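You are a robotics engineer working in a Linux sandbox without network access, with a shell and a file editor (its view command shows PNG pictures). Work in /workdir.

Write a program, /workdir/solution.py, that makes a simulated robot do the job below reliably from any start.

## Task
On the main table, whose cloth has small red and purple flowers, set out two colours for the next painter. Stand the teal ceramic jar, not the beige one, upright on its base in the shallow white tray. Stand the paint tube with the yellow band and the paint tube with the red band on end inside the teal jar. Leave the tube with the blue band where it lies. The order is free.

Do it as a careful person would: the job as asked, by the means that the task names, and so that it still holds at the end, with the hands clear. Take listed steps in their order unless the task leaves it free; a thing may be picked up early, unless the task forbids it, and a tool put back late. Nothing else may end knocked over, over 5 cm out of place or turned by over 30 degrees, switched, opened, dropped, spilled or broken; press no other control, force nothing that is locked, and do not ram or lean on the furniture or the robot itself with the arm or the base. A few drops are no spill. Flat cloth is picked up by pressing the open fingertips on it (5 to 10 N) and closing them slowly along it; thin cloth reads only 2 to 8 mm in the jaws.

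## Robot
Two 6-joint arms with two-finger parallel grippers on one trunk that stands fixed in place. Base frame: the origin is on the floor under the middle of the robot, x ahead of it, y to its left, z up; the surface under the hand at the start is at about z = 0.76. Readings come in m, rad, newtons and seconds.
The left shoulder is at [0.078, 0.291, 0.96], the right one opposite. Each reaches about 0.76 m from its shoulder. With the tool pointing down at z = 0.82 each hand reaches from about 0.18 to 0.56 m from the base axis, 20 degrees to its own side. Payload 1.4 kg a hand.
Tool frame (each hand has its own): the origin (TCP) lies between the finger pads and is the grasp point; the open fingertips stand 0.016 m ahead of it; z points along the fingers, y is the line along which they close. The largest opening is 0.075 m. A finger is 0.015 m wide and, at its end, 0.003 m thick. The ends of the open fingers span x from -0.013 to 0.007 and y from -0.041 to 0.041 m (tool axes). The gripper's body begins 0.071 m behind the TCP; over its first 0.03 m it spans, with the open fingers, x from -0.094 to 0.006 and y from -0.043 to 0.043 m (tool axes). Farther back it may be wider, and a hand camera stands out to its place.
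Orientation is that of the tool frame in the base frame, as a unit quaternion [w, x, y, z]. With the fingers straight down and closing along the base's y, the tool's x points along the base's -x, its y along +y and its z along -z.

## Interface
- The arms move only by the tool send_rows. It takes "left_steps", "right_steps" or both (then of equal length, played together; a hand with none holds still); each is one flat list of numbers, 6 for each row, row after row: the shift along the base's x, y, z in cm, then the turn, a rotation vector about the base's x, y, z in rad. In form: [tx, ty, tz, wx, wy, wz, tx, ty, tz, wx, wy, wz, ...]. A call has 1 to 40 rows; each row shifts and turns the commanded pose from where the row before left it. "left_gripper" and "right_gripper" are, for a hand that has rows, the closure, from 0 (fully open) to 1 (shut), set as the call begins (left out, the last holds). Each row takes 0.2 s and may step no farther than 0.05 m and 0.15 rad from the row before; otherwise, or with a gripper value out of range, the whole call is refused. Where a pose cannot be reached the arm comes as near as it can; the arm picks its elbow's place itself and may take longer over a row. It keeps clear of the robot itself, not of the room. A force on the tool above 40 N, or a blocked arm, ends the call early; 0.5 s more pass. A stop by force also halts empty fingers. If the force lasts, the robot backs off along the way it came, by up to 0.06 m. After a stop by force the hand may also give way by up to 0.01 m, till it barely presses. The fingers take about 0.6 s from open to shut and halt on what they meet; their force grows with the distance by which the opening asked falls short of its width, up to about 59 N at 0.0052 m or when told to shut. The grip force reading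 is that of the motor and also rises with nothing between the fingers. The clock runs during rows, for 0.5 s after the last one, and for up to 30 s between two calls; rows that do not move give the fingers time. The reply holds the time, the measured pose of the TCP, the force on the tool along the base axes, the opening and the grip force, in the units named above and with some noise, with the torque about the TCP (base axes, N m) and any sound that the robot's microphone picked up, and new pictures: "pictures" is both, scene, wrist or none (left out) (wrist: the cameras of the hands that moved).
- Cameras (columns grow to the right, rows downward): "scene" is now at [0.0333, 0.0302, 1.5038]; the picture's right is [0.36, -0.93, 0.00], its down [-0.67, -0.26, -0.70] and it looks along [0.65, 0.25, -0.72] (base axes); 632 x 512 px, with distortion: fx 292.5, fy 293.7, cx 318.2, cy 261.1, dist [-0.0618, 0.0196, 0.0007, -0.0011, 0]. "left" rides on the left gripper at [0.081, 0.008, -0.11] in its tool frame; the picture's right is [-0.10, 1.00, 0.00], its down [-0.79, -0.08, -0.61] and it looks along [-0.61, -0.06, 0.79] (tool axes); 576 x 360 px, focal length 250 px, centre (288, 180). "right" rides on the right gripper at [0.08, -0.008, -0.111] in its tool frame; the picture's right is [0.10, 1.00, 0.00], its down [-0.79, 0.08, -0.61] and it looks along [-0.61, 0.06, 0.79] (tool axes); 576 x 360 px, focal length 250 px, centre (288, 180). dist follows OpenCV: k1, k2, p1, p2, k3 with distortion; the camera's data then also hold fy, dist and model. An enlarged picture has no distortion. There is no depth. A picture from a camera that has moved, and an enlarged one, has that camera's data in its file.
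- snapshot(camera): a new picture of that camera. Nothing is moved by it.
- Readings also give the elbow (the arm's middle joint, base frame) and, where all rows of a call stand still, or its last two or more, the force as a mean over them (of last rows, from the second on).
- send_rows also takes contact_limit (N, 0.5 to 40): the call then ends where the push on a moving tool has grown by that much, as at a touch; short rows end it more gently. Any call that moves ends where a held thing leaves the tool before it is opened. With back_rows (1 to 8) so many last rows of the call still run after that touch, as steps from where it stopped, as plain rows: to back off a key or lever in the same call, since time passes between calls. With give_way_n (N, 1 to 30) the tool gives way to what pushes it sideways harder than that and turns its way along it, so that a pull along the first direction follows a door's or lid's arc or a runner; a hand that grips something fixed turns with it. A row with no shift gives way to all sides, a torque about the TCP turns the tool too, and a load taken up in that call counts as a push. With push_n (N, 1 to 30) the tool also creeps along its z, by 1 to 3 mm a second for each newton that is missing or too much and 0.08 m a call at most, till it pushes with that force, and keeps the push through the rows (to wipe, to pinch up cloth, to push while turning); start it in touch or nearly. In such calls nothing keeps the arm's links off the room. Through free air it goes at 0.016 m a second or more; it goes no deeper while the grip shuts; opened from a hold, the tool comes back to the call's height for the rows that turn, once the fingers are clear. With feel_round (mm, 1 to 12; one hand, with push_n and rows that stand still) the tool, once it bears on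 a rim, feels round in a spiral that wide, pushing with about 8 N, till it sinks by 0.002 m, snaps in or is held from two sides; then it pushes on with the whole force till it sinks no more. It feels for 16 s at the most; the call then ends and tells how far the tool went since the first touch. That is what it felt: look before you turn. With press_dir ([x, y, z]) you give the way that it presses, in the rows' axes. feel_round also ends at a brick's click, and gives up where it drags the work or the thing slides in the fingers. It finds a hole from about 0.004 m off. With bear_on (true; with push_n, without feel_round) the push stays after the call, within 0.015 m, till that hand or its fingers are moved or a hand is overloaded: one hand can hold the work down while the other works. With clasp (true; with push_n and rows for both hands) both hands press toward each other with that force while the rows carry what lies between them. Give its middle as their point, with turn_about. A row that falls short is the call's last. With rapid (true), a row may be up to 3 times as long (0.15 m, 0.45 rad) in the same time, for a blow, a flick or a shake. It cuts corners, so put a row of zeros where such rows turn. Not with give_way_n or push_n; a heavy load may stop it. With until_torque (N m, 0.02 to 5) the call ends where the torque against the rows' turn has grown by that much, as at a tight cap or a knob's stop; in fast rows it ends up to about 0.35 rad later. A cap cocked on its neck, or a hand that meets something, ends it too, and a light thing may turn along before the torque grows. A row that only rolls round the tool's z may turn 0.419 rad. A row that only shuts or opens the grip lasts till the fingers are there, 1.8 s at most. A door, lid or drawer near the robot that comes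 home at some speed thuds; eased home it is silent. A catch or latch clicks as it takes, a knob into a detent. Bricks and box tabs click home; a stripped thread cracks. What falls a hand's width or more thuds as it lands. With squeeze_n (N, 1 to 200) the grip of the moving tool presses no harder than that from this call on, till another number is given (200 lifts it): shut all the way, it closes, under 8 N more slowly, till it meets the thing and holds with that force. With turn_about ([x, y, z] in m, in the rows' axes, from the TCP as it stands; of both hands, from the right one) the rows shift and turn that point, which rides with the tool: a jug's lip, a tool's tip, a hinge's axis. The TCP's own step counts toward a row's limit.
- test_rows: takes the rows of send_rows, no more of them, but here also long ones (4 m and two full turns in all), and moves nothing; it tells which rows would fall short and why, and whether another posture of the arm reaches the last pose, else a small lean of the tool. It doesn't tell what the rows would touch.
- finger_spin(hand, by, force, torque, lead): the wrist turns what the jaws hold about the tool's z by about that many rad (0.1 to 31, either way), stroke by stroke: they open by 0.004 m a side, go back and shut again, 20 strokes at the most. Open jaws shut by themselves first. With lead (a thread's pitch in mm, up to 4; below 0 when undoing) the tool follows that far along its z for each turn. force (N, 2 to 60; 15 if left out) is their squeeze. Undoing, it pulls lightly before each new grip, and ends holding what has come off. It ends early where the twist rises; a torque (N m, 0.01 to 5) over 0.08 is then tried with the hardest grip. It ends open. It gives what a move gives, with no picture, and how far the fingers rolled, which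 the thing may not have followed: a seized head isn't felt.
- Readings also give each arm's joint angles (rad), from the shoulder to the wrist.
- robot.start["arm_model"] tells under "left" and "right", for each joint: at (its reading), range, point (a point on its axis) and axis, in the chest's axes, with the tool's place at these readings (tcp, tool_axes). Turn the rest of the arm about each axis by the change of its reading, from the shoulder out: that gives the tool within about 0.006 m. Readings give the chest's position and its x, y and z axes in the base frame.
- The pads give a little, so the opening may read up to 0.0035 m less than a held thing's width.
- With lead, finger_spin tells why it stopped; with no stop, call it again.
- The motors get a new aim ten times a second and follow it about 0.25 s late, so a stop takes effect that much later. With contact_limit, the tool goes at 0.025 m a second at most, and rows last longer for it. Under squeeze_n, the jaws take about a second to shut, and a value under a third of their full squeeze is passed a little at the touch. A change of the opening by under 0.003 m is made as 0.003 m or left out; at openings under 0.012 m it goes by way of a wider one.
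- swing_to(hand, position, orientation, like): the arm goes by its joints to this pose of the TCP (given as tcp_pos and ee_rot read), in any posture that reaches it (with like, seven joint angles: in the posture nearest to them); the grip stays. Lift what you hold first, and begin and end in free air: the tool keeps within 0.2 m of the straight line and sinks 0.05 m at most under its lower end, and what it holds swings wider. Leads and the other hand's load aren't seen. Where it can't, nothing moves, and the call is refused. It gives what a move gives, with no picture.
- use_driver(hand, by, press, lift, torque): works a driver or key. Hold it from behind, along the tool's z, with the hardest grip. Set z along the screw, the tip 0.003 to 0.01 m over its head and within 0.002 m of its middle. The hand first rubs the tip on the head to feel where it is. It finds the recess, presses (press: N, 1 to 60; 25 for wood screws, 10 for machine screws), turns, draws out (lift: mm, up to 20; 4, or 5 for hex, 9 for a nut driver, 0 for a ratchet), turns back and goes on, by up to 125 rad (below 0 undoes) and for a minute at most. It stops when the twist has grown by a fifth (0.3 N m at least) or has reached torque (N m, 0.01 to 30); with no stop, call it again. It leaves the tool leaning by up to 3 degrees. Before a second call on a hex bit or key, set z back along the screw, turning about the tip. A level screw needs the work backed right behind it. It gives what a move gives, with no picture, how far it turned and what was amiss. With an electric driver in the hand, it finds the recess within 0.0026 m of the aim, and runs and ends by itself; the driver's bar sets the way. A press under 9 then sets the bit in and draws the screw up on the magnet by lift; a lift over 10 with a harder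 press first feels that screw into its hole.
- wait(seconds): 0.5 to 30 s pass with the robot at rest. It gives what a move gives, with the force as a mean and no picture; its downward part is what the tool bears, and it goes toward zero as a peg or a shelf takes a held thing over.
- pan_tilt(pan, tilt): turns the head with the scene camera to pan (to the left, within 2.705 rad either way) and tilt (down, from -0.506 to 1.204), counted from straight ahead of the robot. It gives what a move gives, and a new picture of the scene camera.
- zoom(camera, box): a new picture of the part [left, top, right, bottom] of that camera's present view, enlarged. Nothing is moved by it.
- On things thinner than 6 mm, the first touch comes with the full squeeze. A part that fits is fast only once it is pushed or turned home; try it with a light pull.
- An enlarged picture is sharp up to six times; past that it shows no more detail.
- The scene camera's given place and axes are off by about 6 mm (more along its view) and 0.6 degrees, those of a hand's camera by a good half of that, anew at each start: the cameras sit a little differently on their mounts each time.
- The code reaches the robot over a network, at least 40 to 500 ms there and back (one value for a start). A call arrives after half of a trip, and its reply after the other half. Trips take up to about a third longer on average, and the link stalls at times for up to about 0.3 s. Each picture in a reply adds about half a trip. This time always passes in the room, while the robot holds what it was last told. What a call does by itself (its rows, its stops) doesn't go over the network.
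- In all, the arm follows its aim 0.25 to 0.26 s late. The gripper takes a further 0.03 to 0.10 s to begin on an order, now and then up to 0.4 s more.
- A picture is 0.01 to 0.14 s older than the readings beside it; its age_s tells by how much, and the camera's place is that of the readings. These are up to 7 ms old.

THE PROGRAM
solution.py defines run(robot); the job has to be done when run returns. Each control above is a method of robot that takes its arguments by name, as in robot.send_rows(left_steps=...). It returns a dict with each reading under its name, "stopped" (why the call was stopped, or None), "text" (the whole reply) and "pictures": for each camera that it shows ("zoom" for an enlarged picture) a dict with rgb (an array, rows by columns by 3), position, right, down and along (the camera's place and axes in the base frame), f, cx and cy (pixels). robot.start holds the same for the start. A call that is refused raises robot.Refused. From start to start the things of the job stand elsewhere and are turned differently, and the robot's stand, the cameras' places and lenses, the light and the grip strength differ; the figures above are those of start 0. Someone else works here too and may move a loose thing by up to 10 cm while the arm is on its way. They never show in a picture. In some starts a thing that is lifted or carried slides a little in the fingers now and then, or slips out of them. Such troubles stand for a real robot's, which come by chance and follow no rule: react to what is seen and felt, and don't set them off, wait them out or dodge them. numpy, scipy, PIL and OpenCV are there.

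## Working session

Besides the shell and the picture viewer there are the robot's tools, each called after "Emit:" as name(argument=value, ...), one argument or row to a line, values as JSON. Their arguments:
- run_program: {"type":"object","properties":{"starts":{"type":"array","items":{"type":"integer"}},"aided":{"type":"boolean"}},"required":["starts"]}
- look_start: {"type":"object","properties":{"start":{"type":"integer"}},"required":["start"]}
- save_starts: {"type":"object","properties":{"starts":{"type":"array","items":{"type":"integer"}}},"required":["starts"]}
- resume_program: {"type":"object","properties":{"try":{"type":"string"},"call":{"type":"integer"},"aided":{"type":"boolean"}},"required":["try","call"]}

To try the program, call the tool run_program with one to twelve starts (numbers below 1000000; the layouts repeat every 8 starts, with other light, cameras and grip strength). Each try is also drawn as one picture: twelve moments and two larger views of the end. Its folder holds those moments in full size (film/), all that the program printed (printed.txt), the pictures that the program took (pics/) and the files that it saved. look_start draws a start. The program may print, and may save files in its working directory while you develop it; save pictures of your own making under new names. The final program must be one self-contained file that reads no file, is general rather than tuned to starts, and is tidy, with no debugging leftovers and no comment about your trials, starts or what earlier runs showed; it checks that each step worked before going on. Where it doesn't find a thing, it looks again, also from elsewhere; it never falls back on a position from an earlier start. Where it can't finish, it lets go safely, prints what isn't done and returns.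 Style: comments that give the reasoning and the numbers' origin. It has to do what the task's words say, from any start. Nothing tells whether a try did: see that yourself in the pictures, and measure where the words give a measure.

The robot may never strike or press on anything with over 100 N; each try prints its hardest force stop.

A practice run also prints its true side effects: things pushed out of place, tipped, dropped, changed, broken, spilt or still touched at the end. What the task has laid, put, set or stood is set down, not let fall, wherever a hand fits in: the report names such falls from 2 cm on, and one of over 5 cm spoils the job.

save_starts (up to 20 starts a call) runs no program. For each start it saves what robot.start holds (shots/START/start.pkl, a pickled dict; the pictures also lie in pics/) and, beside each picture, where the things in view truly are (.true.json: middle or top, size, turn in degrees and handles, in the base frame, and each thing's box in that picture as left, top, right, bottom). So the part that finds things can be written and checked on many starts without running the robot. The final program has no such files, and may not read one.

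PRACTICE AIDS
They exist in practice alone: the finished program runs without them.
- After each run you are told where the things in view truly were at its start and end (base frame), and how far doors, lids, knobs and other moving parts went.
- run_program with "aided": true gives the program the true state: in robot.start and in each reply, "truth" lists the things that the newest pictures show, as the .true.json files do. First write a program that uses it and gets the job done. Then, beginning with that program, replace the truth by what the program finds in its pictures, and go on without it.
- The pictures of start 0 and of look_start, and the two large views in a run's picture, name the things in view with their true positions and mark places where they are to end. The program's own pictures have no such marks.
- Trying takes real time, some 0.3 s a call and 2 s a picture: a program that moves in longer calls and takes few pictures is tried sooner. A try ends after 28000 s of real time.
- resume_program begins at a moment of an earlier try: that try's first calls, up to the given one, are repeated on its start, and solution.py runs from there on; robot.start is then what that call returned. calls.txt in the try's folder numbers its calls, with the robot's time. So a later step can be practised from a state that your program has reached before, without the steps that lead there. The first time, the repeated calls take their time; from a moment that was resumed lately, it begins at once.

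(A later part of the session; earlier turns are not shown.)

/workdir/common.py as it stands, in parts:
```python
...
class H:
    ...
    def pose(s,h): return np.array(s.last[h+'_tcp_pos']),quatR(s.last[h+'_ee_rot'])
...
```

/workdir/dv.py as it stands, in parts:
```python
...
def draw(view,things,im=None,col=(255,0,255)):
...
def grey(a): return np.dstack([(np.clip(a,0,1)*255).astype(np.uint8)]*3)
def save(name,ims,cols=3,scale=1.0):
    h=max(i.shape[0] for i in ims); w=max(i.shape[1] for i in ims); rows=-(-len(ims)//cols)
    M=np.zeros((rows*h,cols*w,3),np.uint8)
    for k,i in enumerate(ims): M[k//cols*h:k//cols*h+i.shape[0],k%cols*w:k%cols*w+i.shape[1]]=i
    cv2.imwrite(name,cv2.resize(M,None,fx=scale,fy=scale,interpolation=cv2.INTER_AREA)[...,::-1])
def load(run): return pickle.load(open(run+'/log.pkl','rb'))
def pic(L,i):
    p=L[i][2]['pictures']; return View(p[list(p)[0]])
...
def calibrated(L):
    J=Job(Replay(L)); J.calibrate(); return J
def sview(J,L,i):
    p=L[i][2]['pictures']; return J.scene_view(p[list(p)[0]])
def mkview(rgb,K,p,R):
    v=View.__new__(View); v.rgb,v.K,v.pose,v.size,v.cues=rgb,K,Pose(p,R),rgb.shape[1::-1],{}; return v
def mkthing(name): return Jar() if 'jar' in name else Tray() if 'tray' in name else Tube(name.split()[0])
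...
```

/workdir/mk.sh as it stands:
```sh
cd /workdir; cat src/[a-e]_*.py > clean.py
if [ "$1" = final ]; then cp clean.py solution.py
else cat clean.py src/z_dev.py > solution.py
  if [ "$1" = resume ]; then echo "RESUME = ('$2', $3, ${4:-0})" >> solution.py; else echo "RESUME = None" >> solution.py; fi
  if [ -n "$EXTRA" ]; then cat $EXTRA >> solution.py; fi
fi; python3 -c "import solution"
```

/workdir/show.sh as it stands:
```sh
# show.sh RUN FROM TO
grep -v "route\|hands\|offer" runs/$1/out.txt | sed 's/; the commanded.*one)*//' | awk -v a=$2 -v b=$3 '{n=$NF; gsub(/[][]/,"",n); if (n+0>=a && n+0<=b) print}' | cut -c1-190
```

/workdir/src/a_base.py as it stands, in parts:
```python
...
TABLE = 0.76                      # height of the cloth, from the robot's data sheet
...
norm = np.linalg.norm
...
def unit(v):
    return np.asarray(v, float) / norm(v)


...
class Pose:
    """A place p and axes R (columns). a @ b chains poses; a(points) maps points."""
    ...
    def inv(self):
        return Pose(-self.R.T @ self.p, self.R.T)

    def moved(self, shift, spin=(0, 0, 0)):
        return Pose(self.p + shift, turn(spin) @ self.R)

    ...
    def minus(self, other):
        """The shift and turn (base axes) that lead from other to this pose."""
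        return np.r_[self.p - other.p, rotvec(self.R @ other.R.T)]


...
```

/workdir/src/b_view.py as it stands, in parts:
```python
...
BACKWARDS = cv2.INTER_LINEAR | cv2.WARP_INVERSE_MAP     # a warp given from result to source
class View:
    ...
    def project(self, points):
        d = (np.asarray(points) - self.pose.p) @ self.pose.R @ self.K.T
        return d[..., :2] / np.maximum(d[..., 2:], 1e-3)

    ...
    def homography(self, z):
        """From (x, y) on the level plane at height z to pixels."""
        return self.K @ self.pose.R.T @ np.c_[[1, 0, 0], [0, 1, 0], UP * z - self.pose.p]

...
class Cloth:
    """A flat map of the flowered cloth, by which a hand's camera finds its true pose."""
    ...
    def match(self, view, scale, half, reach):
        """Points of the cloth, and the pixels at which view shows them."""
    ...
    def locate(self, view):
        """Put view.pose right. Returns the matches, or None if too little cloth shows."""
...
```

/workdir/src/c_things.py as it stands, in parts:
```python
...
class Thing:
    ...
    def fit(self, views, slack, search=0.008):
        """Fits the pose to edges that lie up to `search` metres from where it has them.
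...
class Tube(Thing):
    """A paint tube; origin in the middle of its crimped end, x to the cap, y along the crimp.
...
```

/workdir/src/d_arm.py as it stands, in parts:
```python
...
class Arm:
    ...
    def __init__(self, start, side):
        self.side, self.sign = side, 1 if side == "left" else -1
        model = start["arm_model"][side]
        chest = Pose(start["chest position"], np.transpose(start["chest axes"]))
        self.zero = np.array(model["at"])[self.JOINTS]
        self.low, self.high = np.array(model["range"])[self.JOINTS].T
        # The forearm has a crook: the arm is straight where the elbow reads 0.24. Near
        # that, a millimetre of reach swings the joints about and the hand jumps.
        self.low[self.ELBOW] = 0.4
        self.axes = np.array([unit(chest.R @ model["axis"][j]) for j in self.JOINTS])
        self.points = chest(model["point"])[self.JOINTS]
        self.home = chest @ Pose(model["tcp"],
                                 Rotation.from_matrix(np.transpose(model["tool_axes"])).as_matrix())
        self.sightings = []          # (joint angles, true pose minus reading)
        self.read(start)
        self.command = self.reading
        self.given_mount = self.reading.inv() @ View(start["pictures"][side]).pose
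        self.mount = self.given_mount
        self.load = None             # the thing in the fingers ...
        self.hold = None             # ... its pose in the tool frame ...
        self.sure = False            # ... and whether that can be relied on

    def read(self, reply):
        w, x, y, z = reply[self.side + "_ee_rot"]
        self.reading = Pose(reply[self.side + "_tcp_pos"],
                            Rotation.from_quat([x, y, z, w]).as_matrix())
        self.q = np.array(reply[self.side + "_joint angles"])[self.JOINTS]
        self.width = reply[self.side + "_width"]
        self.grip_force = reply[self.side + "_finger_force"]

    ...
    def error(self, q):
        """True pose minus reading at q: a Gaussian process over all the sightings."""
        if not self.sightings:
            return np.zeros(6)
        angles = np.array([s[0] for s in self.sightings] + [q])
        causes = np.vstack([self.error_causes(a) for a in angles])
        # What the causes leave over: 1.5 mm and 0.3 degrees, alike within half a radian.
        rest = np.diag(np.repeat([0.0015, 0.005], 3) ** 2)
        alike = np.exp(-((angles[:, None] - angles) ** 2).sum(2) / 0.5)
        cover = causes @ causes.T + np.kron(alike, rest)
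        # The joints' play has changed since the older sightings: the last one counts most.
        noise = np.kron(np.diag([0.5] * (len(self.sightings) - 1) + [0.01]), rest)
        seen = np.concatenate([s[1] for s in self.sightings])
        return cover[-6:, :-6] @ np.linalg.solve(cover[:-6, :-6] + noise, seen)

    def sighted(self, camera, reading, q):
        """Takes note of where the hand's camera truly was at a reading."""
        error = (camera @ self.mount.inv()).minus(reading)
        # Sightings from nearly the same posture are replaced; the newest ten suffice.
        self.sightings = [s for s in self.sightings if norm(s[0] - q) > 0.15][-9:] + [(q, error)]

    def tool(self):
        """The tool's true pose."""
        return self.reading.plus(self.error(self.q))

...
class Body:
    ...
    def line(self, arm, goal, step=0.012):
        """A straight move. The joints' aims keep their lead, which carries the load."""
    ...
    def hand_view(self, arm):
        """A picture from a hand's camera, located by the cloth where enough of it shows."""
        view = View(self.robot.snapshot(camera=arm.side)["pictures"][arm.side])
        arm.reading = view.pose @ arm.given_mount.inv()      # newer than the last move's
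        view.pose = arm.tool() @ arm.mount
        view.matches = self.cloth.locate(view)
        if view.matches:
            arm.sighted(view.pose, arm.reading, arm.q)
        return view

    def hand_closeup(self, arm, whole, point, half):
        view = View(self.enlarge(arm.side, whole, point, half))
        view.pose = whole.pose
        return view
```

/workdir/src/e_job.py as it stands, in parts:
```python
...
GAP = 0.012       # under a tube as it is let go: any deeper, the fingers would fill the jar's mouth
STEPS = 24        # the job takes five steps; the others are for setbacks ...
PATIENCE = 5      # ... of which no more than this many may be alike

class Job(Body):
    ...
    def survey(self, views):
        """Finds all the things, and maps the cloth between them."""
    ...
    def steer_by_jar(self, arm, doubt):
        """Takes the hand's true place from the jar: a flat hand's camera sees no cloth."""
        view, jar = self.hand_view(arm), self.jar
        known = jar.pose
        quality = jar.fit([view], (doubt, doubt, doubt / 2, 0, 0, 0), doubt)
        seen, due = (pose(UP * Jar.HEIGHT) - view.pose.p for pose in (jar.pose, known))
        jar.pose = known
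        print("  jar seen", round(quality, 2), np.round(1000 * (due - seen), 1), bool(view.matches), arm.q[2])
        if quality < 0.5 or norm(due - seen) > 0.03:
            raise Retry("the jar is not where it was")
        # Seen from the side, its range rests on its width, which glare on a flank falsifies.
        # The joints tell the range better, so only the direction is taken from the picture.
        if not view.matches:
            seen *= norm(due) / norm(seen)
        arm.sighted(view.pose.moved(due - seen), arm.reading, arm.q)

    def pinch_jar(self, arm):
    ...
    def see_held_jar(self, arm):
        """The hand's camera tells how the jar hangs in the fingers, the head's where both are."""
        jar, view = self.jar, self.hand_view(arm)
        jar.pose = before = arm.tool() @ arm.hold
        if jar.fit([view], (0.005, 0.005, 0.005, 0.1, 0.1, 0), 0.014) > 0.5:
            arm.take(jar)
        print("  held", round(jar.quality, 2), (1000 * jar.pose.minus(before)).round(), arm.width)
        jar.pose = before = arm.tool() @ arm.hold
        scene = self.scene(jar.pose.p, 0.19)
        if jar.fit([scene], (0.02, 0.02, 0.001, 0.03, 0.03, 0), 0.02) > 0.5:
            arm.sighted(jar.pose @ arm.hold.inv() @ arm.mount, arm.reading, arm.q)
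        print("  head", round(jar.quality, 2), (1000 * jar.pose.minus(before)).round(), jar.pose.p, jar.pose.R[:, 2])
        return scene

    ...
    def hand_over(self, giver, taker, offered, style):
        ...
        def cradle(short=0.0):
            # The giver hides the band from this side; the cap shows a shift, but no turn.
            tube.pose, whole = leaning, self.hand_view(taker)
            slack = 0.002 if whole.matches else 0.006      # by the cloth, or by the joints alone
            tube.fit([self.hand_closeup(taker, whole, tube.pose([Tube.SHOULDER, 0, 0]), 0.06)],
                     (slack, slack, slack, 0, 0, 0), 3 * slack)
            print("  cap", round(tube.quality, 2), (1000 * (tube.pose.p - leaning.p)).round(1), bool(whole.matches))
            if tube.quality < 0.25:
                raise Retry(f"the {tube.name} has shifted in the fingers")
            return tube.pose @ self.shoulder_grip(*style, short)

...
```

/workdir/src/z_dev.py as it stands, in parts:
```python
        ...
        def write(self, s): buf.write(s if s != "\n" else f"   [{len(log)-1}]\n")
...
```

```bash
cd /workdir && cat > t62.py <<'EOF'
from dv import *
import sys,glob
ims=[]
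for run in sorted(glob.glob('runs/08[48]*')):
    L=load(run)
    for f in L[0][1]['fits']:
        if f['by']=='cradle' and f['q']<0.45:
            v=mkview(*f['views'][0]); t=mkthing(f['name']); 
            for sl in (0.002,0.006):
                t.pose=Pose(*f['before']); q=t.fit([v],(sl,sl,sl,0,0,0),3*sl); print(run,f['call'],sl,round(q,2),(1000*(t.pose.p-f['before'][0])).round(1))
            t2=mkthing(f['name']); t2.pose=Pose(*f['before']); ims.append(draw(v,[t],draw(v,[t2],col=(255,255,0))))
save('m.png',ims,3,0.9)
EOF
python3 t62.py
```

```text
runs/088_start45 223 0.002 0.0 [0. 0. 0.]
runs/088_start45 223 0.006 0.0 [0. 0. 0.]
runs/088_start45 241 0.002 0.0 [0. 0. 0.]
runs/088_start45 241 0.006 0.0 [0. 0. 0.]
runs/088_start45 257 0.002 0.0 [0. 0. 0.]
runs/088_start45 257 0.006 0.0 [0. 0. 0.]
runs/088_start49 155 0.002 0.43 [-0.7 -6.9 -4.7]
runs/088_start49 155 0.006 0.43 [-0.9 -8.6 -5.4]
runs/088_start52 179 0.002 0.41 [-0.7 -4.8 -4.6]
runs/088_start52 179 0.006 0.43 [-0.7 -5.  -4.7]
runs/088_start54 109 0.002 0.38 [-0.  -4.7 -4.1]
runs/088_start54 109 0.006 0.38 [-0.  -5.2 -4.3]
runs/088_start56 127 0.002 0.0 [0. 0. 0.]
runs/088_start56 127 0.006 0.0 [0. 0. 0.]
runs/088_start56 182 0.002 0.0 [0. 0. 0.]
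runs/088_start56 182 0.006 0.22 [12.6 20.4  9.9]
runs/088_start56 200 0.002 0.3 [-1.4 -1.4 -1.3]
runs/088_start56 200 0.006 0.3 [-2.  -3.4 -2.5]
```

View /workdir/m.png

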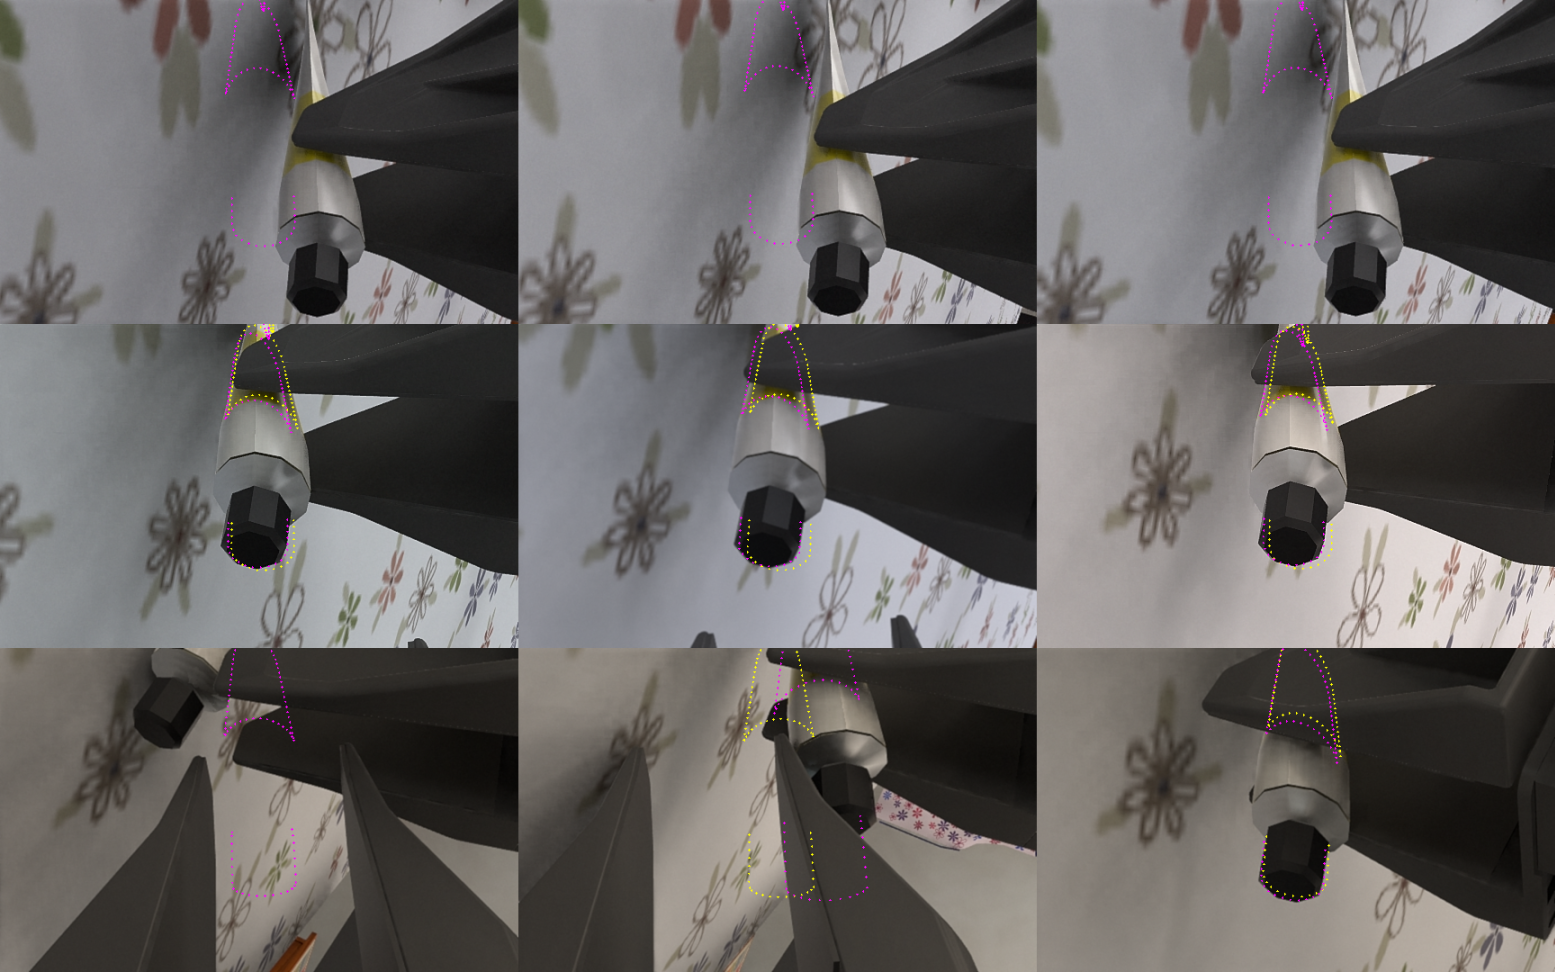

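```bash
cd /workdir && cat > t63.py <<'EOF'
from dv import *
import sys
L=load('runs/088_start45'); J=calibrated(L)
# the newest survey before the call
idx=[i for i in range(20,222) if L[i][0]=='zoom' and L[i][1]['camera']=='scene' and L[i][1]['box'][2]-L[i][1]['box'][0]>120]
print(idx[-8:])
views=[sview(J,L,i) for i in idx[-4:]]
J.survey(views)
ims=[]
for c in (222,):
    v=pic(L,c); arm=J.arms[0]; arm.read(L[c-1][2]); arm.reading=v.pose@arm.given_mount.inv(); v.pose=arm.tool()@arm.mount
    import copy
    trial=copy.copy(v)
    for scale,half,reach in ((0.5,10,28),(1,13,7)):
        P,px=J.cloth.match(trial,scale,half,reach); print(len(P))
        im=v.rgb.copy()
        for p,q in zip(trial.project(P),px): cv2.line(im,tuple(p.astype(int)),tuple(q.astype(int)),(255,0,0),1); cv2.circle(im,tuple(q.astype(int)),2,(0,255,0),-1)
        ims.append(im)
    m=J.cloth.locate(v); print(m and len(m[0]))
    back=np.linalg.inv(v.homography(TABLE)@Cloth.CELLS)
    ims.append(grey(cv2.warpPerspective(J.cloth.map*J.cloth.known,back,v.size,flags=BACKWARDS)))
save('m.png',ims,3,1)
EOF
python3 t63.py; bash show.sh 088_start45 100 300 | grep -vE "tilt|pinch|off " | head -70
```

```text
  route left 0 [0.1 0.1 0.1]
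  route right 0 [0.1 0.1 0.1]
  survey tea [798. 232. 826.] -2 0.46; whi [588. 226. 772.] 90 0.50; yel [518.  13. 769.] -175 0.80; red [518. -37. 769.] 178 0.95; blu [518. -87. 769.] 171 0.95;
  route left 0 [0.1 0.1 0.1]
  route right 0 [0.1 0.1 0.1]
  route left 0 [0.1 0.1 0.1]
  route right 0 [0.1 0.1 0.1]
  mount left [ 2.4 -2.5 -2.8]
  mount right [-0.5  0.5  6.3]
  survey tea [763. 220. 826.] 7 0.82; whi [566. 218. 772.] 90 0.90; yel [501.   9. 769.] -174 0.99; red [502. -39. 769.] 178 0.98; blu [502. -88. 769.] 171 0.96;
  scene [-0.31 -0.01] 0.9659 4
[134, 135, 136, 156, 165, 166, 167, 168]
  survey tea [571. 215. 828.] -8 0.67; whi [565. 218. 772.] 90 0.80; yel [501.   9. 769.] -174 0.98; red [502. -39. 769.] 179 0.97; blu [502. -88. 769.] 171 0.95;
32
2
66
  survey tea [729. 270. 826.] 8 0.81; whi [566. 218. 772.] 90 1.00; yel [501.   9. 769.] -174 0.98; red [502. -39. 769.] 178 0.97; blu [502. -88. 769.] 171 0.95;   [109]
  jar seen 0.82 [-3.1 -0.7  1.7] True 1.475   [111]
  jar seen 0.85 [ 0.4 -0.9  1. ] True 1.283   [113]
  jar seen 0.89 [-1.9  1.2 -0.1] False 0.716   [115]
  jar seen 0.87 [ 1.6 -0.9  0. ] False 0.843   [118]
  miss [-2.2  1.5  1.9]   [118]
  width 0.0104 50.7   [119]
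  survey tea [723. 277. 826.] -9 0.77; whi [566. 218. 772.] 90 1.00; yel [501.   9. 769.] -174 0.98; red [502. -39. 769.] 178 0.97; blu [502. -88. 769.] 171 0.95;   [136]
  jar seen 0.79 [-2.4 -0.9  1.9] True 1.52   [138]
  jar seen 0.79 [ 0.5 -1.   0.9] True 1.281   [140]
  jar seen 0.92 [ 0.2 -1.2  0. ] False 0.733   [142]
  jar seen 0.89 [-0.2 -0.1 -0. ] False 0.829   [146]
  miss [0.1 0.1 2.2]   [146]
  width 0.0104 50.7   [147]
  held 0.88 [  6.   5.  -2.  41. -65.  -0.] 0.0083   [151]
  head 0.71 [-6. -0.  1.  5. -5. -0.] [0.7369 0.2861 0.8163] [-0.1552 -0.0694  0.9854]   [152]
  held 0.95 [ 1. -0.  0.  9. -1. -0.] 0.0083   [155]
  head 0.73 [-4.  1. -0.  3.  3. -0.] [0.5673 0.2197 0.8087] [-0.0146 -0.0142  0.9998]   [156]
  tray 0.78 [0.5655 0.2186 0.76  ]   [156]
  down [-1. -2. -0. -9.  2. -3.]   [160]
  survey tea [571. 215. 828.] -13 0.65; whi [565. 218. 772.] 90 0.80; yel [501.   9. 769.] -174 0.98; red [502. -39. 769.] 179 0.97; blu [502. -88. 769.] 171 0.95;   [168]
  style right [16.  0.] (False, 0.044)   [168]
  tube seen 0.94 [0.2 0.2 0. ] True   [171]
  tube seen 0.9 [0.5 0.  0. ] True   [175]
  tube seen 0.82 [0.6 0.1 0. ] True   [182]
  tube seen 0.76 [0.7 0.1 0. ] True   [188]
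  tube seen 0.78 [0.5 0.1 0. ] True   [195]
  tube seen 0.77 [0.5 0.1 0. ] True   [198]
  in air 0.81 2 [ 0.4  0.5 -1.5] [-0.4  1.2  0.5] True 0.027 5.2 0.7   [209]
  in air 0.77 2 [0.4 0.7 0.1] [-0.5  0.6  1. ] True 0.027 4.8 1.0   [215]
  foot [1.5 1.2 2.2]   [215]
  in air 0.8 2 [-0.4 -0.6  0.4] [ 0.4 -0.9 -1. ] True 0.027 4.8 0.7   [220]
  foot [ 0.3 -0.3  0.5]   [220]
  cap 0.0 [0. 0. 0.] False   [223]
Setback: the yellow tube has shifted in the fingers   [223]
  recover left None 0.0333 0.2 [0.3279 0.0578 0.8436]   [224]
  recover right yellow tube 0.0268 4.9 [ 0.3864 -0.0065  0.7992]   [224]
  in air 0.8 2 [ 0.3 -0.8  0.7] [-0.5 -1.5 -0.7] True 0.0268 4.8 0.5   [232]
  in air 0.79 2 [0.5 0.  1.3] [-1.  -0.8  0.4] True 0.0268 4.7 0.7   [238]
  foot [0.6 1.3 1.4]   [238]
  cap 0.0 [0. 0. 0.] False   [241]
Setback: the yellow tube has shifted in the fingers   [241]
  recover left None 0.0333 0.1 [0.3241 0.0577 0.8434]   [242]
  recover right yellow tube 0.0268 4.3 [ 0.3855 -0.0065  0.8006]   [242]
  in air 0.81 2 [ 0.  -0.4  0.2] [-0.3 -0.4 -0.3] True 0.0268 4.6 0.6   [249]
  in air 0.78 2 [0.1 0.2 0.1] [ 0.  -0.   0.1] True 0.0268 4.8 0.6   [254]
  foot [ 1.5 -0.3  1.5]   [254]
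  cap 0.0 [0. 0. 0.] False   [257]
Setback: the yellow tube has shifted in the fingers   [257]
  recover left None 0.0333 0.1 [0.3285 0.0564 0.8454]   [258]
  recover right yellow tube 0.0268 5.0 [ 0.3868 -0.008   0.8013]   [258]
  in air 0.81 2 [ 0.  -0.5  0.1] [-0.3 -0.4 -0.3] True 0.0268 4.9 0.5   [265]
  in air 0.78 2 [0.8 1.2 0.2] [-0.8  1.   1.7] True 0.0268 4.7 1.1   [271]
  foot [1.3 0.8 0.1]   [271]
  cap 0.58 [-0.6 -6.  -2.9] True   [274]
  cap 0.65 [-0.9 -3.9 -2.5] True   [278]
  cap 0.72 [-1.  -1.8 -1.1] True   [281]
  in air 0.86 2 [ 7.1 -2.8  2.1] [-3.2 -2.5 -0.2] True 0.0224 4.5 0.2   [300]
  aim -1.9 [2. 0. 0.] -4.8   [300]
```

View /workdir/m.png

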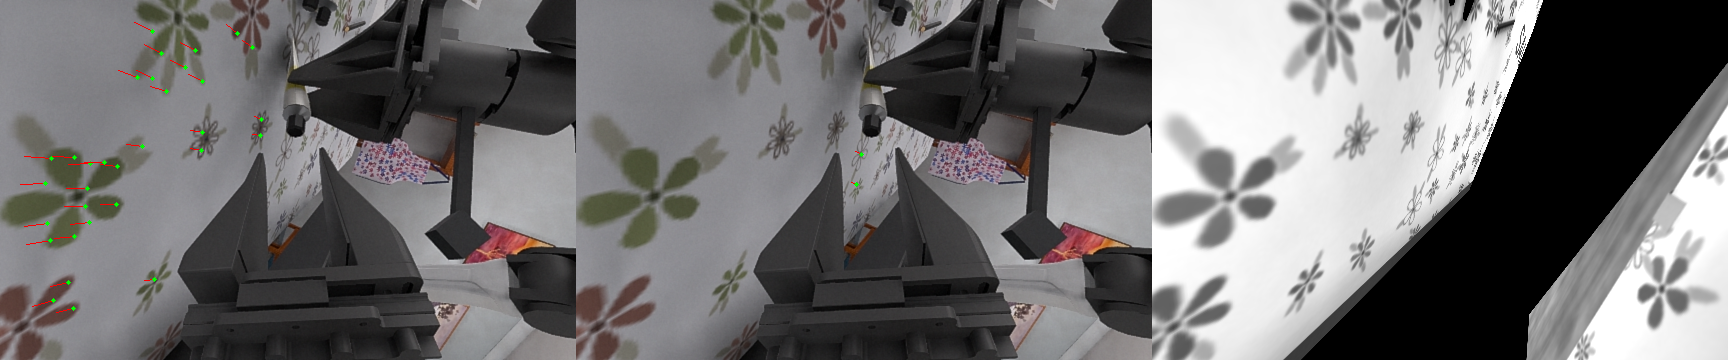

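```bash
cd /workdir && cat > t64.py <<'EOF'
from dv import *
import sys,copy,time,io,contextlib
cases=[]
for run,c in (('088_start45',222),('088_start49',154),('088_start52',178),('088_start54',108)):
    L=load('runs/'+run)
    with contextlib.redirect_stdout(io.StringIO()):
        J=calibrated(L)
        idx=[i for i in range(20,c) if L[i][0]=='zoom' and L[i][1]['camera']=='scene' and L[i][1]['box'][2]-L[i][1]['box'][0]>120]
        idx=[i for i in idx if all(j in idx for j in range(i-3,i+1))][-1]
        J.survey([sview(J,L,i) for i in range(idx-3,idx+1)])
    v=pic(L,c); arm=J.arms[0]; arm.read(L[c-1][2]); arm.reading=v.pose@arm.given_mount.inv(); v.pose=arm.tool()@arm.mount
    g=v.pose; m=J.cloth.locate(v); print(run,m and len(m[0]),(1000*v.pose.minus(g)).round(), v.pose.p)
    f=[f for f in L[0][1]['fits'] if f['call']==c+1][0]; print('   run used',(1000*Pose(*f['views'][0][2:]).minus(v.pose)).round())
    cases.append((J.cloth.map,J.cloth.known,v.rgb,v.K,v.pose.p,v.pose.R))
pickle.dump(cases,open('loc.pkl','wb'))
EOF
python3 t64.py
cat > t65.py <<'EOF'
from dv import *
import time
cases=pickle.load(open('loc.pkl','rb')); rng=np.random.default_rng(0); t=time.time()
for mp,kn,rgb,K,p,R in cases:
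    C=Cloth.__new__(Cloth); C.map,C.known=mp,kn; out=[]
    for size in (0.01,0.02,0.03):
        ok=bad=0
        for k in range(12):
            v=mkview(rgb,K,p,R); v.pose=v.pose.moved(size*unit(rng.normal(size=3)),size*3*unit(rng.normal(size=3)))
            if C.locate(v):
                if norm(v.pose.p-p)<0.002: ok+=1
                else: bad+=1
        out.append((ok,bad))
    print(out)
print((time.time()-t)/144)
EOF
python3 t65.py
```

```text
088_start45 66 [-0.  5. -1. 20. -2.  9.] [0.3845 0.2052 0.8695]
   run used [-16. -18.  12.  -5.  -2.   5.]
088_start49 53 [ -6.   4.  11.  33. -22.  35.] [0.3728 0.196  0.8936]
   run used [-0.  0. -0. -0. -0.  0.]
088_start52 54 [ 3. -4. -1. 58. 41.  8.] [0.3752 0.1871 0.8846]
   run used [ 0.  0.  0. -0.  0. -0.]
088_start54 54 [ 1. -0.  3. 33.  4. 17.] [0.3607 0.189  0.8898]
   run used [ 0. -0.  0.  0.  0. -0.]
[(12, 0), (11, 0), (7, 0)]
[(12, 0), (10, 0), (6, 0)]
[(12, 0), (12, 0), (10, 0)]
[(12, 0), (12, 0), (9, 0)]
0.14905881881713867
```

```bash
cd /workdir && python3 - <<'EOF'
def sub(path, a, b):
    s=open(path).read(); assert s.count(a)==1,(path,a,s.count(a)); open(path,'w').write(s.replace(a,b))
sub('src/d_arm.py','''        self.sightings = []          # (joint angles, true pose minus reading)
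''','''        self.sightings = []          # (joint angles, true pose minus reading), by the cloth ...
        self.hints = []              # ... and the latest such pair by the jar, if it is newer
''')
sub('src/d_arm.py','''        if not self.sightings:
            return np.zeros(6)
        angles = np.array([s[0] for s in self.sightings] + [q])
''','''        sightings = self.sightings + self.hints
        if not sightings:
            return np.zeros(6)
        angles = np.array([s[0] for s in sightings] + [q])
''')
sub('src/d_arm.py','''        noise = np.kron(np.diag([0.5] * (len(self.sightings) - 1) + [0.01]), rest)
        seen = np.concatenate([s[1] for s in self.sightings])
''','''        noise = np.kron(np.diag([0.5] * (len(sightings) - 1) + [0.01]), rest)
        seen = np.concatenate([s[1] for s in sightings])
''')
sub('src/d_arm.py','''        """Takes note of where the hand's camera truly was at a reading."""
        error = (camera @ self.mount.inv()).minus(reading)
        # Sightings from nearly the same posture are replaced; the newest ten suffice.
        self.sightings = [s for s in self.sightings if norm(s[0] - q) > 0.15][-9:] + [(q, error)]
''','''        """Takes note of where the cloth showed the hand's camera to be at a reading."""
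        error = (camera @ self.mount.inv()).minus(reading)
        # Sightings from nearly the same posture are replaced; the newest ten suffice.
        self.sightings = [s for s in self.sightings if norm(s[0] - q) > 0.15][-9:] + [(q, error)]
        self.hints = []

    def hinted(self, tool):
        """Takes note of where the jar shows the tool to be. That is rough, so it is not kept."""
        self.hints = [(self.q, tool.minus(self.reading))]
''')
sub('src/e_job.py','''        arm.sighted(view.pose.moved(due - seen), arm.reading, arm.q)
''','''        arm.hinted(view.pose.moved(due - seen) @ arm.mount.inv())
''')
sub('src/e_job.py','''            arm.sighted(jar.pose @ arm.hold.inv() @ arm.mount, arm.reading, arm.q)
''','''            arm.hinted(jar.pose @ arm.hold.inv())
''')
sub('src/e_job.py','''            slack = 0.002 if whole.matches else 0.006      # by the cloth, or by the joints alone
            tube.fit([self.hand_closeup(taker, whole, tube.pose([Tube.SHOULDER, 0, 0]), 0.06)],
                     (slack, slack, slack, 0, 0, 0), 3 * slack)
''','''            tube.fit([self.hand_closeup(taker, whole, tube.pose([Tube.SHOULDER, 0, 0]), 0.06)],
                     (0.002, 0.002, 0.002, 0, 0, 0), 0.006)
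''')
sub('src/d_arm.py','''            arm.sighted(view.pose, arm.reading, arm.q)
''','''            print("  guess", arm.side, (1000 * (view.pose @ arm.mount.inv()).minus(arm.tool())).round())
            arm.sighted(view.pose, arm.reading, arm.q)
''')
EOF
sed -i 's/route\\|hands\\|offer/route\\|hands\\|offer\\|guess/' show.sh; cat show.sh; cat x_stop.py; EXTRA=x_stop.py bash mk.sh resume 088_start50 29 1
```

```text
# show.sh RUN FROM TO
grep -v "route\|hands\|offer\|guess" runs/$1/out.txt | sed 's/; the commanded.*one)*//' | awk -v a=$2 -v b=$3 '{n=$NF; gsub(/[][]/,"",n); if (n+0>=a && n+0<=b) print}' | cut -c1-190

_mj = Job.move_jar
def _move_jar(self):
    _mj(self)
    if self.in_tray(self.jar.pose.p): raise SystemError("stop")
Job.move_jar = _move_jar
```

Emit:
resume_program(
  try="088_start50",
  call=29,
)

```text
start 50: the program ran to its end; ended at 597 s after 221 calls; force stops 0; side effects: none; picture: runs/089_start50/film.png
truly, at the start (base frame, m): brush jar middle [0.78, 0.16, 0.825], turned 90.0 degrees; white paint tray top [0.58, 0.16, 0.763], turned 90.0 degrees; lemon yellow paint tube middle [0.518, -0.05, 0.771], turned -174.0 degrees; brush jar top [0.78, 0.16, 0.764], turned 90.0 degrees; cadmium red paint tube middle [0.518, -0.1, 0.771], turned 178.0 degrees; paint tray middle [0.58, 0.16, 0.772], turned 90.0 degrees; ultramarine paint tube middle [0.518, -0.15, 0.771], turned 170.0 degrees
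truly, at the end (base frame, m): brush jar middle [0.585, 0.163, 0.829], turned -39.0 degrees; white paint tray top [0.58, 0.16, 0.763], turned 90.0 degrees; lemon yellow paint tube middle [0.518, -0.05, 0.771], turned -174.0 degrees; cadmium red paint tube middle [0.518, -0.1, 0.771], turned 178.0 degrees; paint tray middle [0.58, 0.16, 0.772], turned 90.0 degrees; silk flower sprig middle [0.72, -0.05, 0.78], turned 100.0 degrees; brush jar middle [0.926, 0.135, 0.825], turned 90.0 degrees; drawing pencil middle [0.52, -0.34, 0.764], turned 110.0 degrees; ultramarine paint tube middle [0.518, -0.15, 0.771], turned 170.0 degrees; paper sign middle [0.54, -0.64, 0.76], its own corners [[0.658, -0.501, 0.76], [0.448, -0.483, 0.76], [0.422, -0.779, 0.76], [0.632, -0.797, 0.76]], 100% lying open
Setback: the fingers missed the jar's wall   [55]
Setback: the fingers missed the jar's wall   [86]
Setback: the fingers missed the jar's wall   [118]
Setback: the fingers missed the jar's wall   [148]
SystemError('stop')   [250]
```

```bash
cd /workdir; bash show.sh 089_start50 30 260 | cut -c1-150
```

```text
  survey tea [814. 107. 826.] -8 0.80; whi [577. 161. 772.] 90 0.96; yel [511. -48. 769.] -174 0.96; red [511. -97. 769.] 178 0.99; blu [ 511. -146.  
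  tilt 79 -0.0101 0.5 0.0053 0.0   [33]
  jar seen 0.89 [-5.1  1.3  1.9] True 0.82   [35]
  tilt 80 -0.013 0.5 0.0046 0.007   [35]
  jar seen 1.0 [-20.7   9.    1.3] False 1.258   [37]
  tilt 80 -0.013 0.5 0.0046 0.005   [37]
  jar seen 0.98 [-21.2   4.6  -5.6] False 0.48   [42]
  tilt 80 -0.013 0.5 0.0046 0.005   [42]
  jar seen 0.96 [-19.    6.1  -5.5] False 0.499   [46]
  miss [-2.2  1.  -5.4]   [46]
  jar seen 0.96 [-17.7   6.1  -5.8] False 0.513   [50]
  miss [-2.1  0.4 -5.2]   [50]
  jar seen 0.96 [-17.5   5.9  -6. ] False 0.536   [54]
  miss [-1.5  0.3 -5.1]   [54]
  width 0.0 36.8   [55]
Setback: the fingers missed the jar's wall   [55]
  recover left None 0.0 36.8 [0.7832 0.1471 0.9014]   [56]
  recover right None 0.075 0.1 [ 0.2509 -0.4709  0.9991]   [57]
  survey tea [811. 108. 826.] -5 0.81; whi [577. 161. 772.] 90 0.96; yel [511. -48. 769.] -174 0.98; red [511. -97. 769.] 178 0.98; blu [ 511. -146.  
  tilt 80 -0.013 0.5 0.0046 0.003   [64]
  jar seen 0.88 [-5.1  0.9  1.8] True 0.883   [66]
  tilt 80 -0.013 0.5 0.0046 0.004   [66]
  jar seen 1.0 [-19.7   8.6  -0.3] False 1.239   [68]
  tilt 80 -0.013 0.5 0.0046 0.002   [68]
  jar seen 1.0 [-20.8   3.8  -5.7] False 0.494   [73]
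  tilt 80 -0.013 0.5 0.0046 0.002   [73]
  jar seen 0.96 [-18.4   6.3  -5.4] False 0.536   [77]
  miss [-2.2  0.6 -4.9]   [77]
  jar seen 0.96 [-17.4   6.4  -6.4] False 0.548   [81]
  miss [-1.3  0.2 -4.5]   [81]
  jar seen 0.96 [-18.1   6.2  -6. ] False 0.504   [85]
  miss [-1.4  0.2 -4.8]   [85]
  width 0.0 39.2   [86]
Setback: the fingers missed the jar's wall   [86]
  recover left None 0.0 38.9 [0.7836 0.1491 0.9008]   [87]
  recover right None 0.075 0.1 [ 0.2504 -0.4708  0.9992]   [88]
  survey tea [808. 106. 826.] 9 0.82; whi [577. 161. 772.] 90 0.96; yel [511. -48. 769.] -174 0.98; red [511. -97. 769.] 178 0.98; blu [ 511. -146.  7
  tilt 80 -0.013 0.5 0.0046 0.0   [95]
  jar seen 0.91 [-5.   1.1  1.8] True 0.88   [97]
  tilt 80 -0.013 0.5 0.0046 0.001   [97]
  jar seen 1.0 [-19.    8.7   0.4] False 1.241   [99]
  tilt 80 -0.0123 0.5 0.0048 0.0   [99]
  jar seen 1.0 [-21.2   4.1  -5.3] False 0.464   [105]
  tilt 80 -0.0123 0.5 0.0048 0.0   [105]
  jar seen 0.96 [-18.7   6.4  -5.5] False 0.525   [109]
  miss [-1.3 -0.  -5.1]   [109]
  jar seen 0.96 [-18.7   6.9  -6.1] False 0.48   [113]
  miss [-2.   0.1 -5.2]   [113]
  jar seen 0.96 [-17.5   6.2  -6.4] False 0.501   [117]
  miss [-1.9  0.1 -4.6]   [117]
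  width 0.0 42.4   [118]
Setback: the fingers missed the jar's wall   [118]
  recover left None 0.0 42.5 [0.7844 0.1464 0.9016]   [119]
  recover right None 0.075 0.1 [ 0.2502 -0.4705  0.9994]   [120]
  survey tea [806. 106. 826.] 24 0.82; whi [577. 161. 772.] 90 0.97; yel [511. -48. 769.] -174 0.98; red [511. -97. 769.] 178 0.98; blu [ 511. -146.  
  tilt 79 -0.0116 0.5 0.005 0.0   [127]
  jar seen 0.89 [-4.2  0.8  1.7] True 0.887   [129]
  tilt 79 -0.0116 0.5 0.005 0.0   [129]
  jar seen 1.0 [-19.9   8.9  -0.1] False 1.232   [131]
  tilt 79 -0.0109 0.5 0.0052 0.0   [131]
  jar seen 0.98 [-20.9   5.   -6.1] False 0.469   [135]
  tilt 79 -0.0109 0.5 0.0052 0.0   [135]
  jar seen 0.96 [-19.3   5.5  -5.4] False 0.536   [139]
  miss [-0.7  1.7 -5.2]   [139]
  jar seen 0.96 [-19.4   6.4  -6.7] False 0.489   [143]
  miss [-3.2  1.4 -5.3]   [143]
  jar seen 0.96 [-18.2   6.6  -6.2] False 0.485   [147]
  miss [-2.1  0.9 -4.8]   [147]
  width 0.0 42.6   [148]
Setback: the fingers missed the jar's wall   [148]
  recover left None 0.0 42.1 [0.7773 0.1486 0.8772]   [149]
  recover right None 0.075 0.0 [ 0.2502 -0.4704  0.9995]   [150]
  survey tea [793.  90. 826.] 9 0.83; whi [577. 161. 772.] 90 0.96; yel [511. -48. 769.] -174 0.98; red [511. -97. 769.] 178 0.99; blu [ 511. -146.  7
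  tilt 78 -0.0066 0.53 0.0062 0.0   [157]
  jar seen 0.86 [-4.2  0.4  1.6] True 0.915   [159]
  tilt 78 -0.0073 0.52 0.0061 0.0   [159]
  jar seen 0.75 [6.8 5.8 2.7] False 1.251   [161]
  tilt 78 -0.0066 0.53 0.0062 0.0   [161]
  jar seen 1.0 [-19.7   2.9  -5.3] False 0.541   [167]
  tilt 78 -0.0066 0.53 0.0062 0.0   [167]
  jar seen 0.94 [-18.8   4.7  -4.7] False 0.576   [171]
  miss [ 0.4  2.7 -4.5]   [171]
  jar seen 0.94 [-17.9   6.4  -6. ] False 0.553   [175]
  miss [-2.1  1.4 -4.2]   [175]
  jar seen 0.93 [-17.    6.7  -6.2] False 0.55   [179]
  miss [-2.5  0.5 -4. ]   [179]
  width 0.0023 54.6   [180]
  stopped out of reach   [190]
  anchored [-10.  -0. -15.  -6.   3.   0.]   [192]
  survey tea [726. 106. 826.] 14 0.70; whi [576. 161. 772.] 90 0.96; yel [511. -48. 769.] -174 0.98; red [511. -97. 769.] 178 0.99; blu [ 511. -146.  
  tilt 64 0.0153 0.7 0.0185 0.0   [196]
  jar seen 0.85 [-1.2  0.6  0.9] True 1.328   [198]
  tilt 64 0.0153 0.7 0.0185 0.0   [198]
  jar seen 0.79 [-0.2 -0.9  1.3] False 1.255   [200]
  tilt 64 0.0153 0.7 0.0185 0.0   [200]
  jar seen 0.93 [-2.8 -1.6 -2.7] False 0.635   [203]
  tilt 64 0.0149 0.67 0.0181 0.0   [203]
  jar seen 0.99 [-1.3 -1.1  1.2] False 0.737   [206]
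  miss [0.7 2.1 0.2]   [206]
  width 0.0087 55.5   [207]
  survey tea [713. 114. 826.] -12 0.76; whi [576. 161. 772.] 90 0.95; yel [511. -48. 769.] -174 0.98; red [511. -97. 769.] 178 0.98; blu [ 511. -146. 
  tilt 62 0.017 0.8 0.0202 0.0   [224]
  jar seen 0.88 [-0.5 -0.5  1. ] True 1.412   [226]
  tilt 62 0.017 0.8 0.0202 0.0   [226]
  jar seen 0.77 [-0.3 -0.8  0.9] False 1.328   [228]
  tilt 62 0.017 0.8 0.0202 0.0   [228]
  jar seen 0.82 [-1.7 -1.3 -1.7] False 0.761   [230]
  tilt 62 0.017 0.8 0.0202 0.0   [230]
  jar seen 0.99 [-0.7 -1.5  0.4] False 0.819   [233]
  miss [1.  1.8 1.7]   [233]
  width 0.0086 54.7   [234]
  held 0.95 [  3.   1.   1.  30. -53.  -0.] 0.0081   [238]
  head 0.73 [-7.  1.  2. 26.  7.  0.] [0.7251 0.1175 0.8137] [-0.1275 -0.0592  0.9901]   [239]
  held 0.97 [-0. -0. -0. -0.  2. -0.] 0.0081   [242]
  head 0.72 [-2. -4.  1.  1. 25.  0.] [0.5775 0.1556 0.8079] [0.0182 0.0019 0.9998]   [243]
  tray 0.81 [0.5768 0.1609 0.76  ]   [243]
  down [-0.  0.  1. -0. -2.  1.]   [247]
   ['run:1724', 'run:1683', 'work:1673', 'persist:1661', 'step:1608', '_move_jar:1734']   [250]
SystemError('stop')   [250]
```

```bash
cd /workdir && sed -i 's/^STEPS = 24        # the job/STEPS = 30        # the job/; s/^PATIENCE = 5      #/PATIENCE = 8      #/' src/e_job.py && grep -n "^STEPS\|^PATIENCE" src/e_job.py && bash mk.sh && tail -1 solution.py
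```

```text
6:STEPS = 30        # the job takes five steps; the others are for setbacks ...
7:PATIENCE = 8      # ... of which no more than this many may be alike
RESUME = None
```

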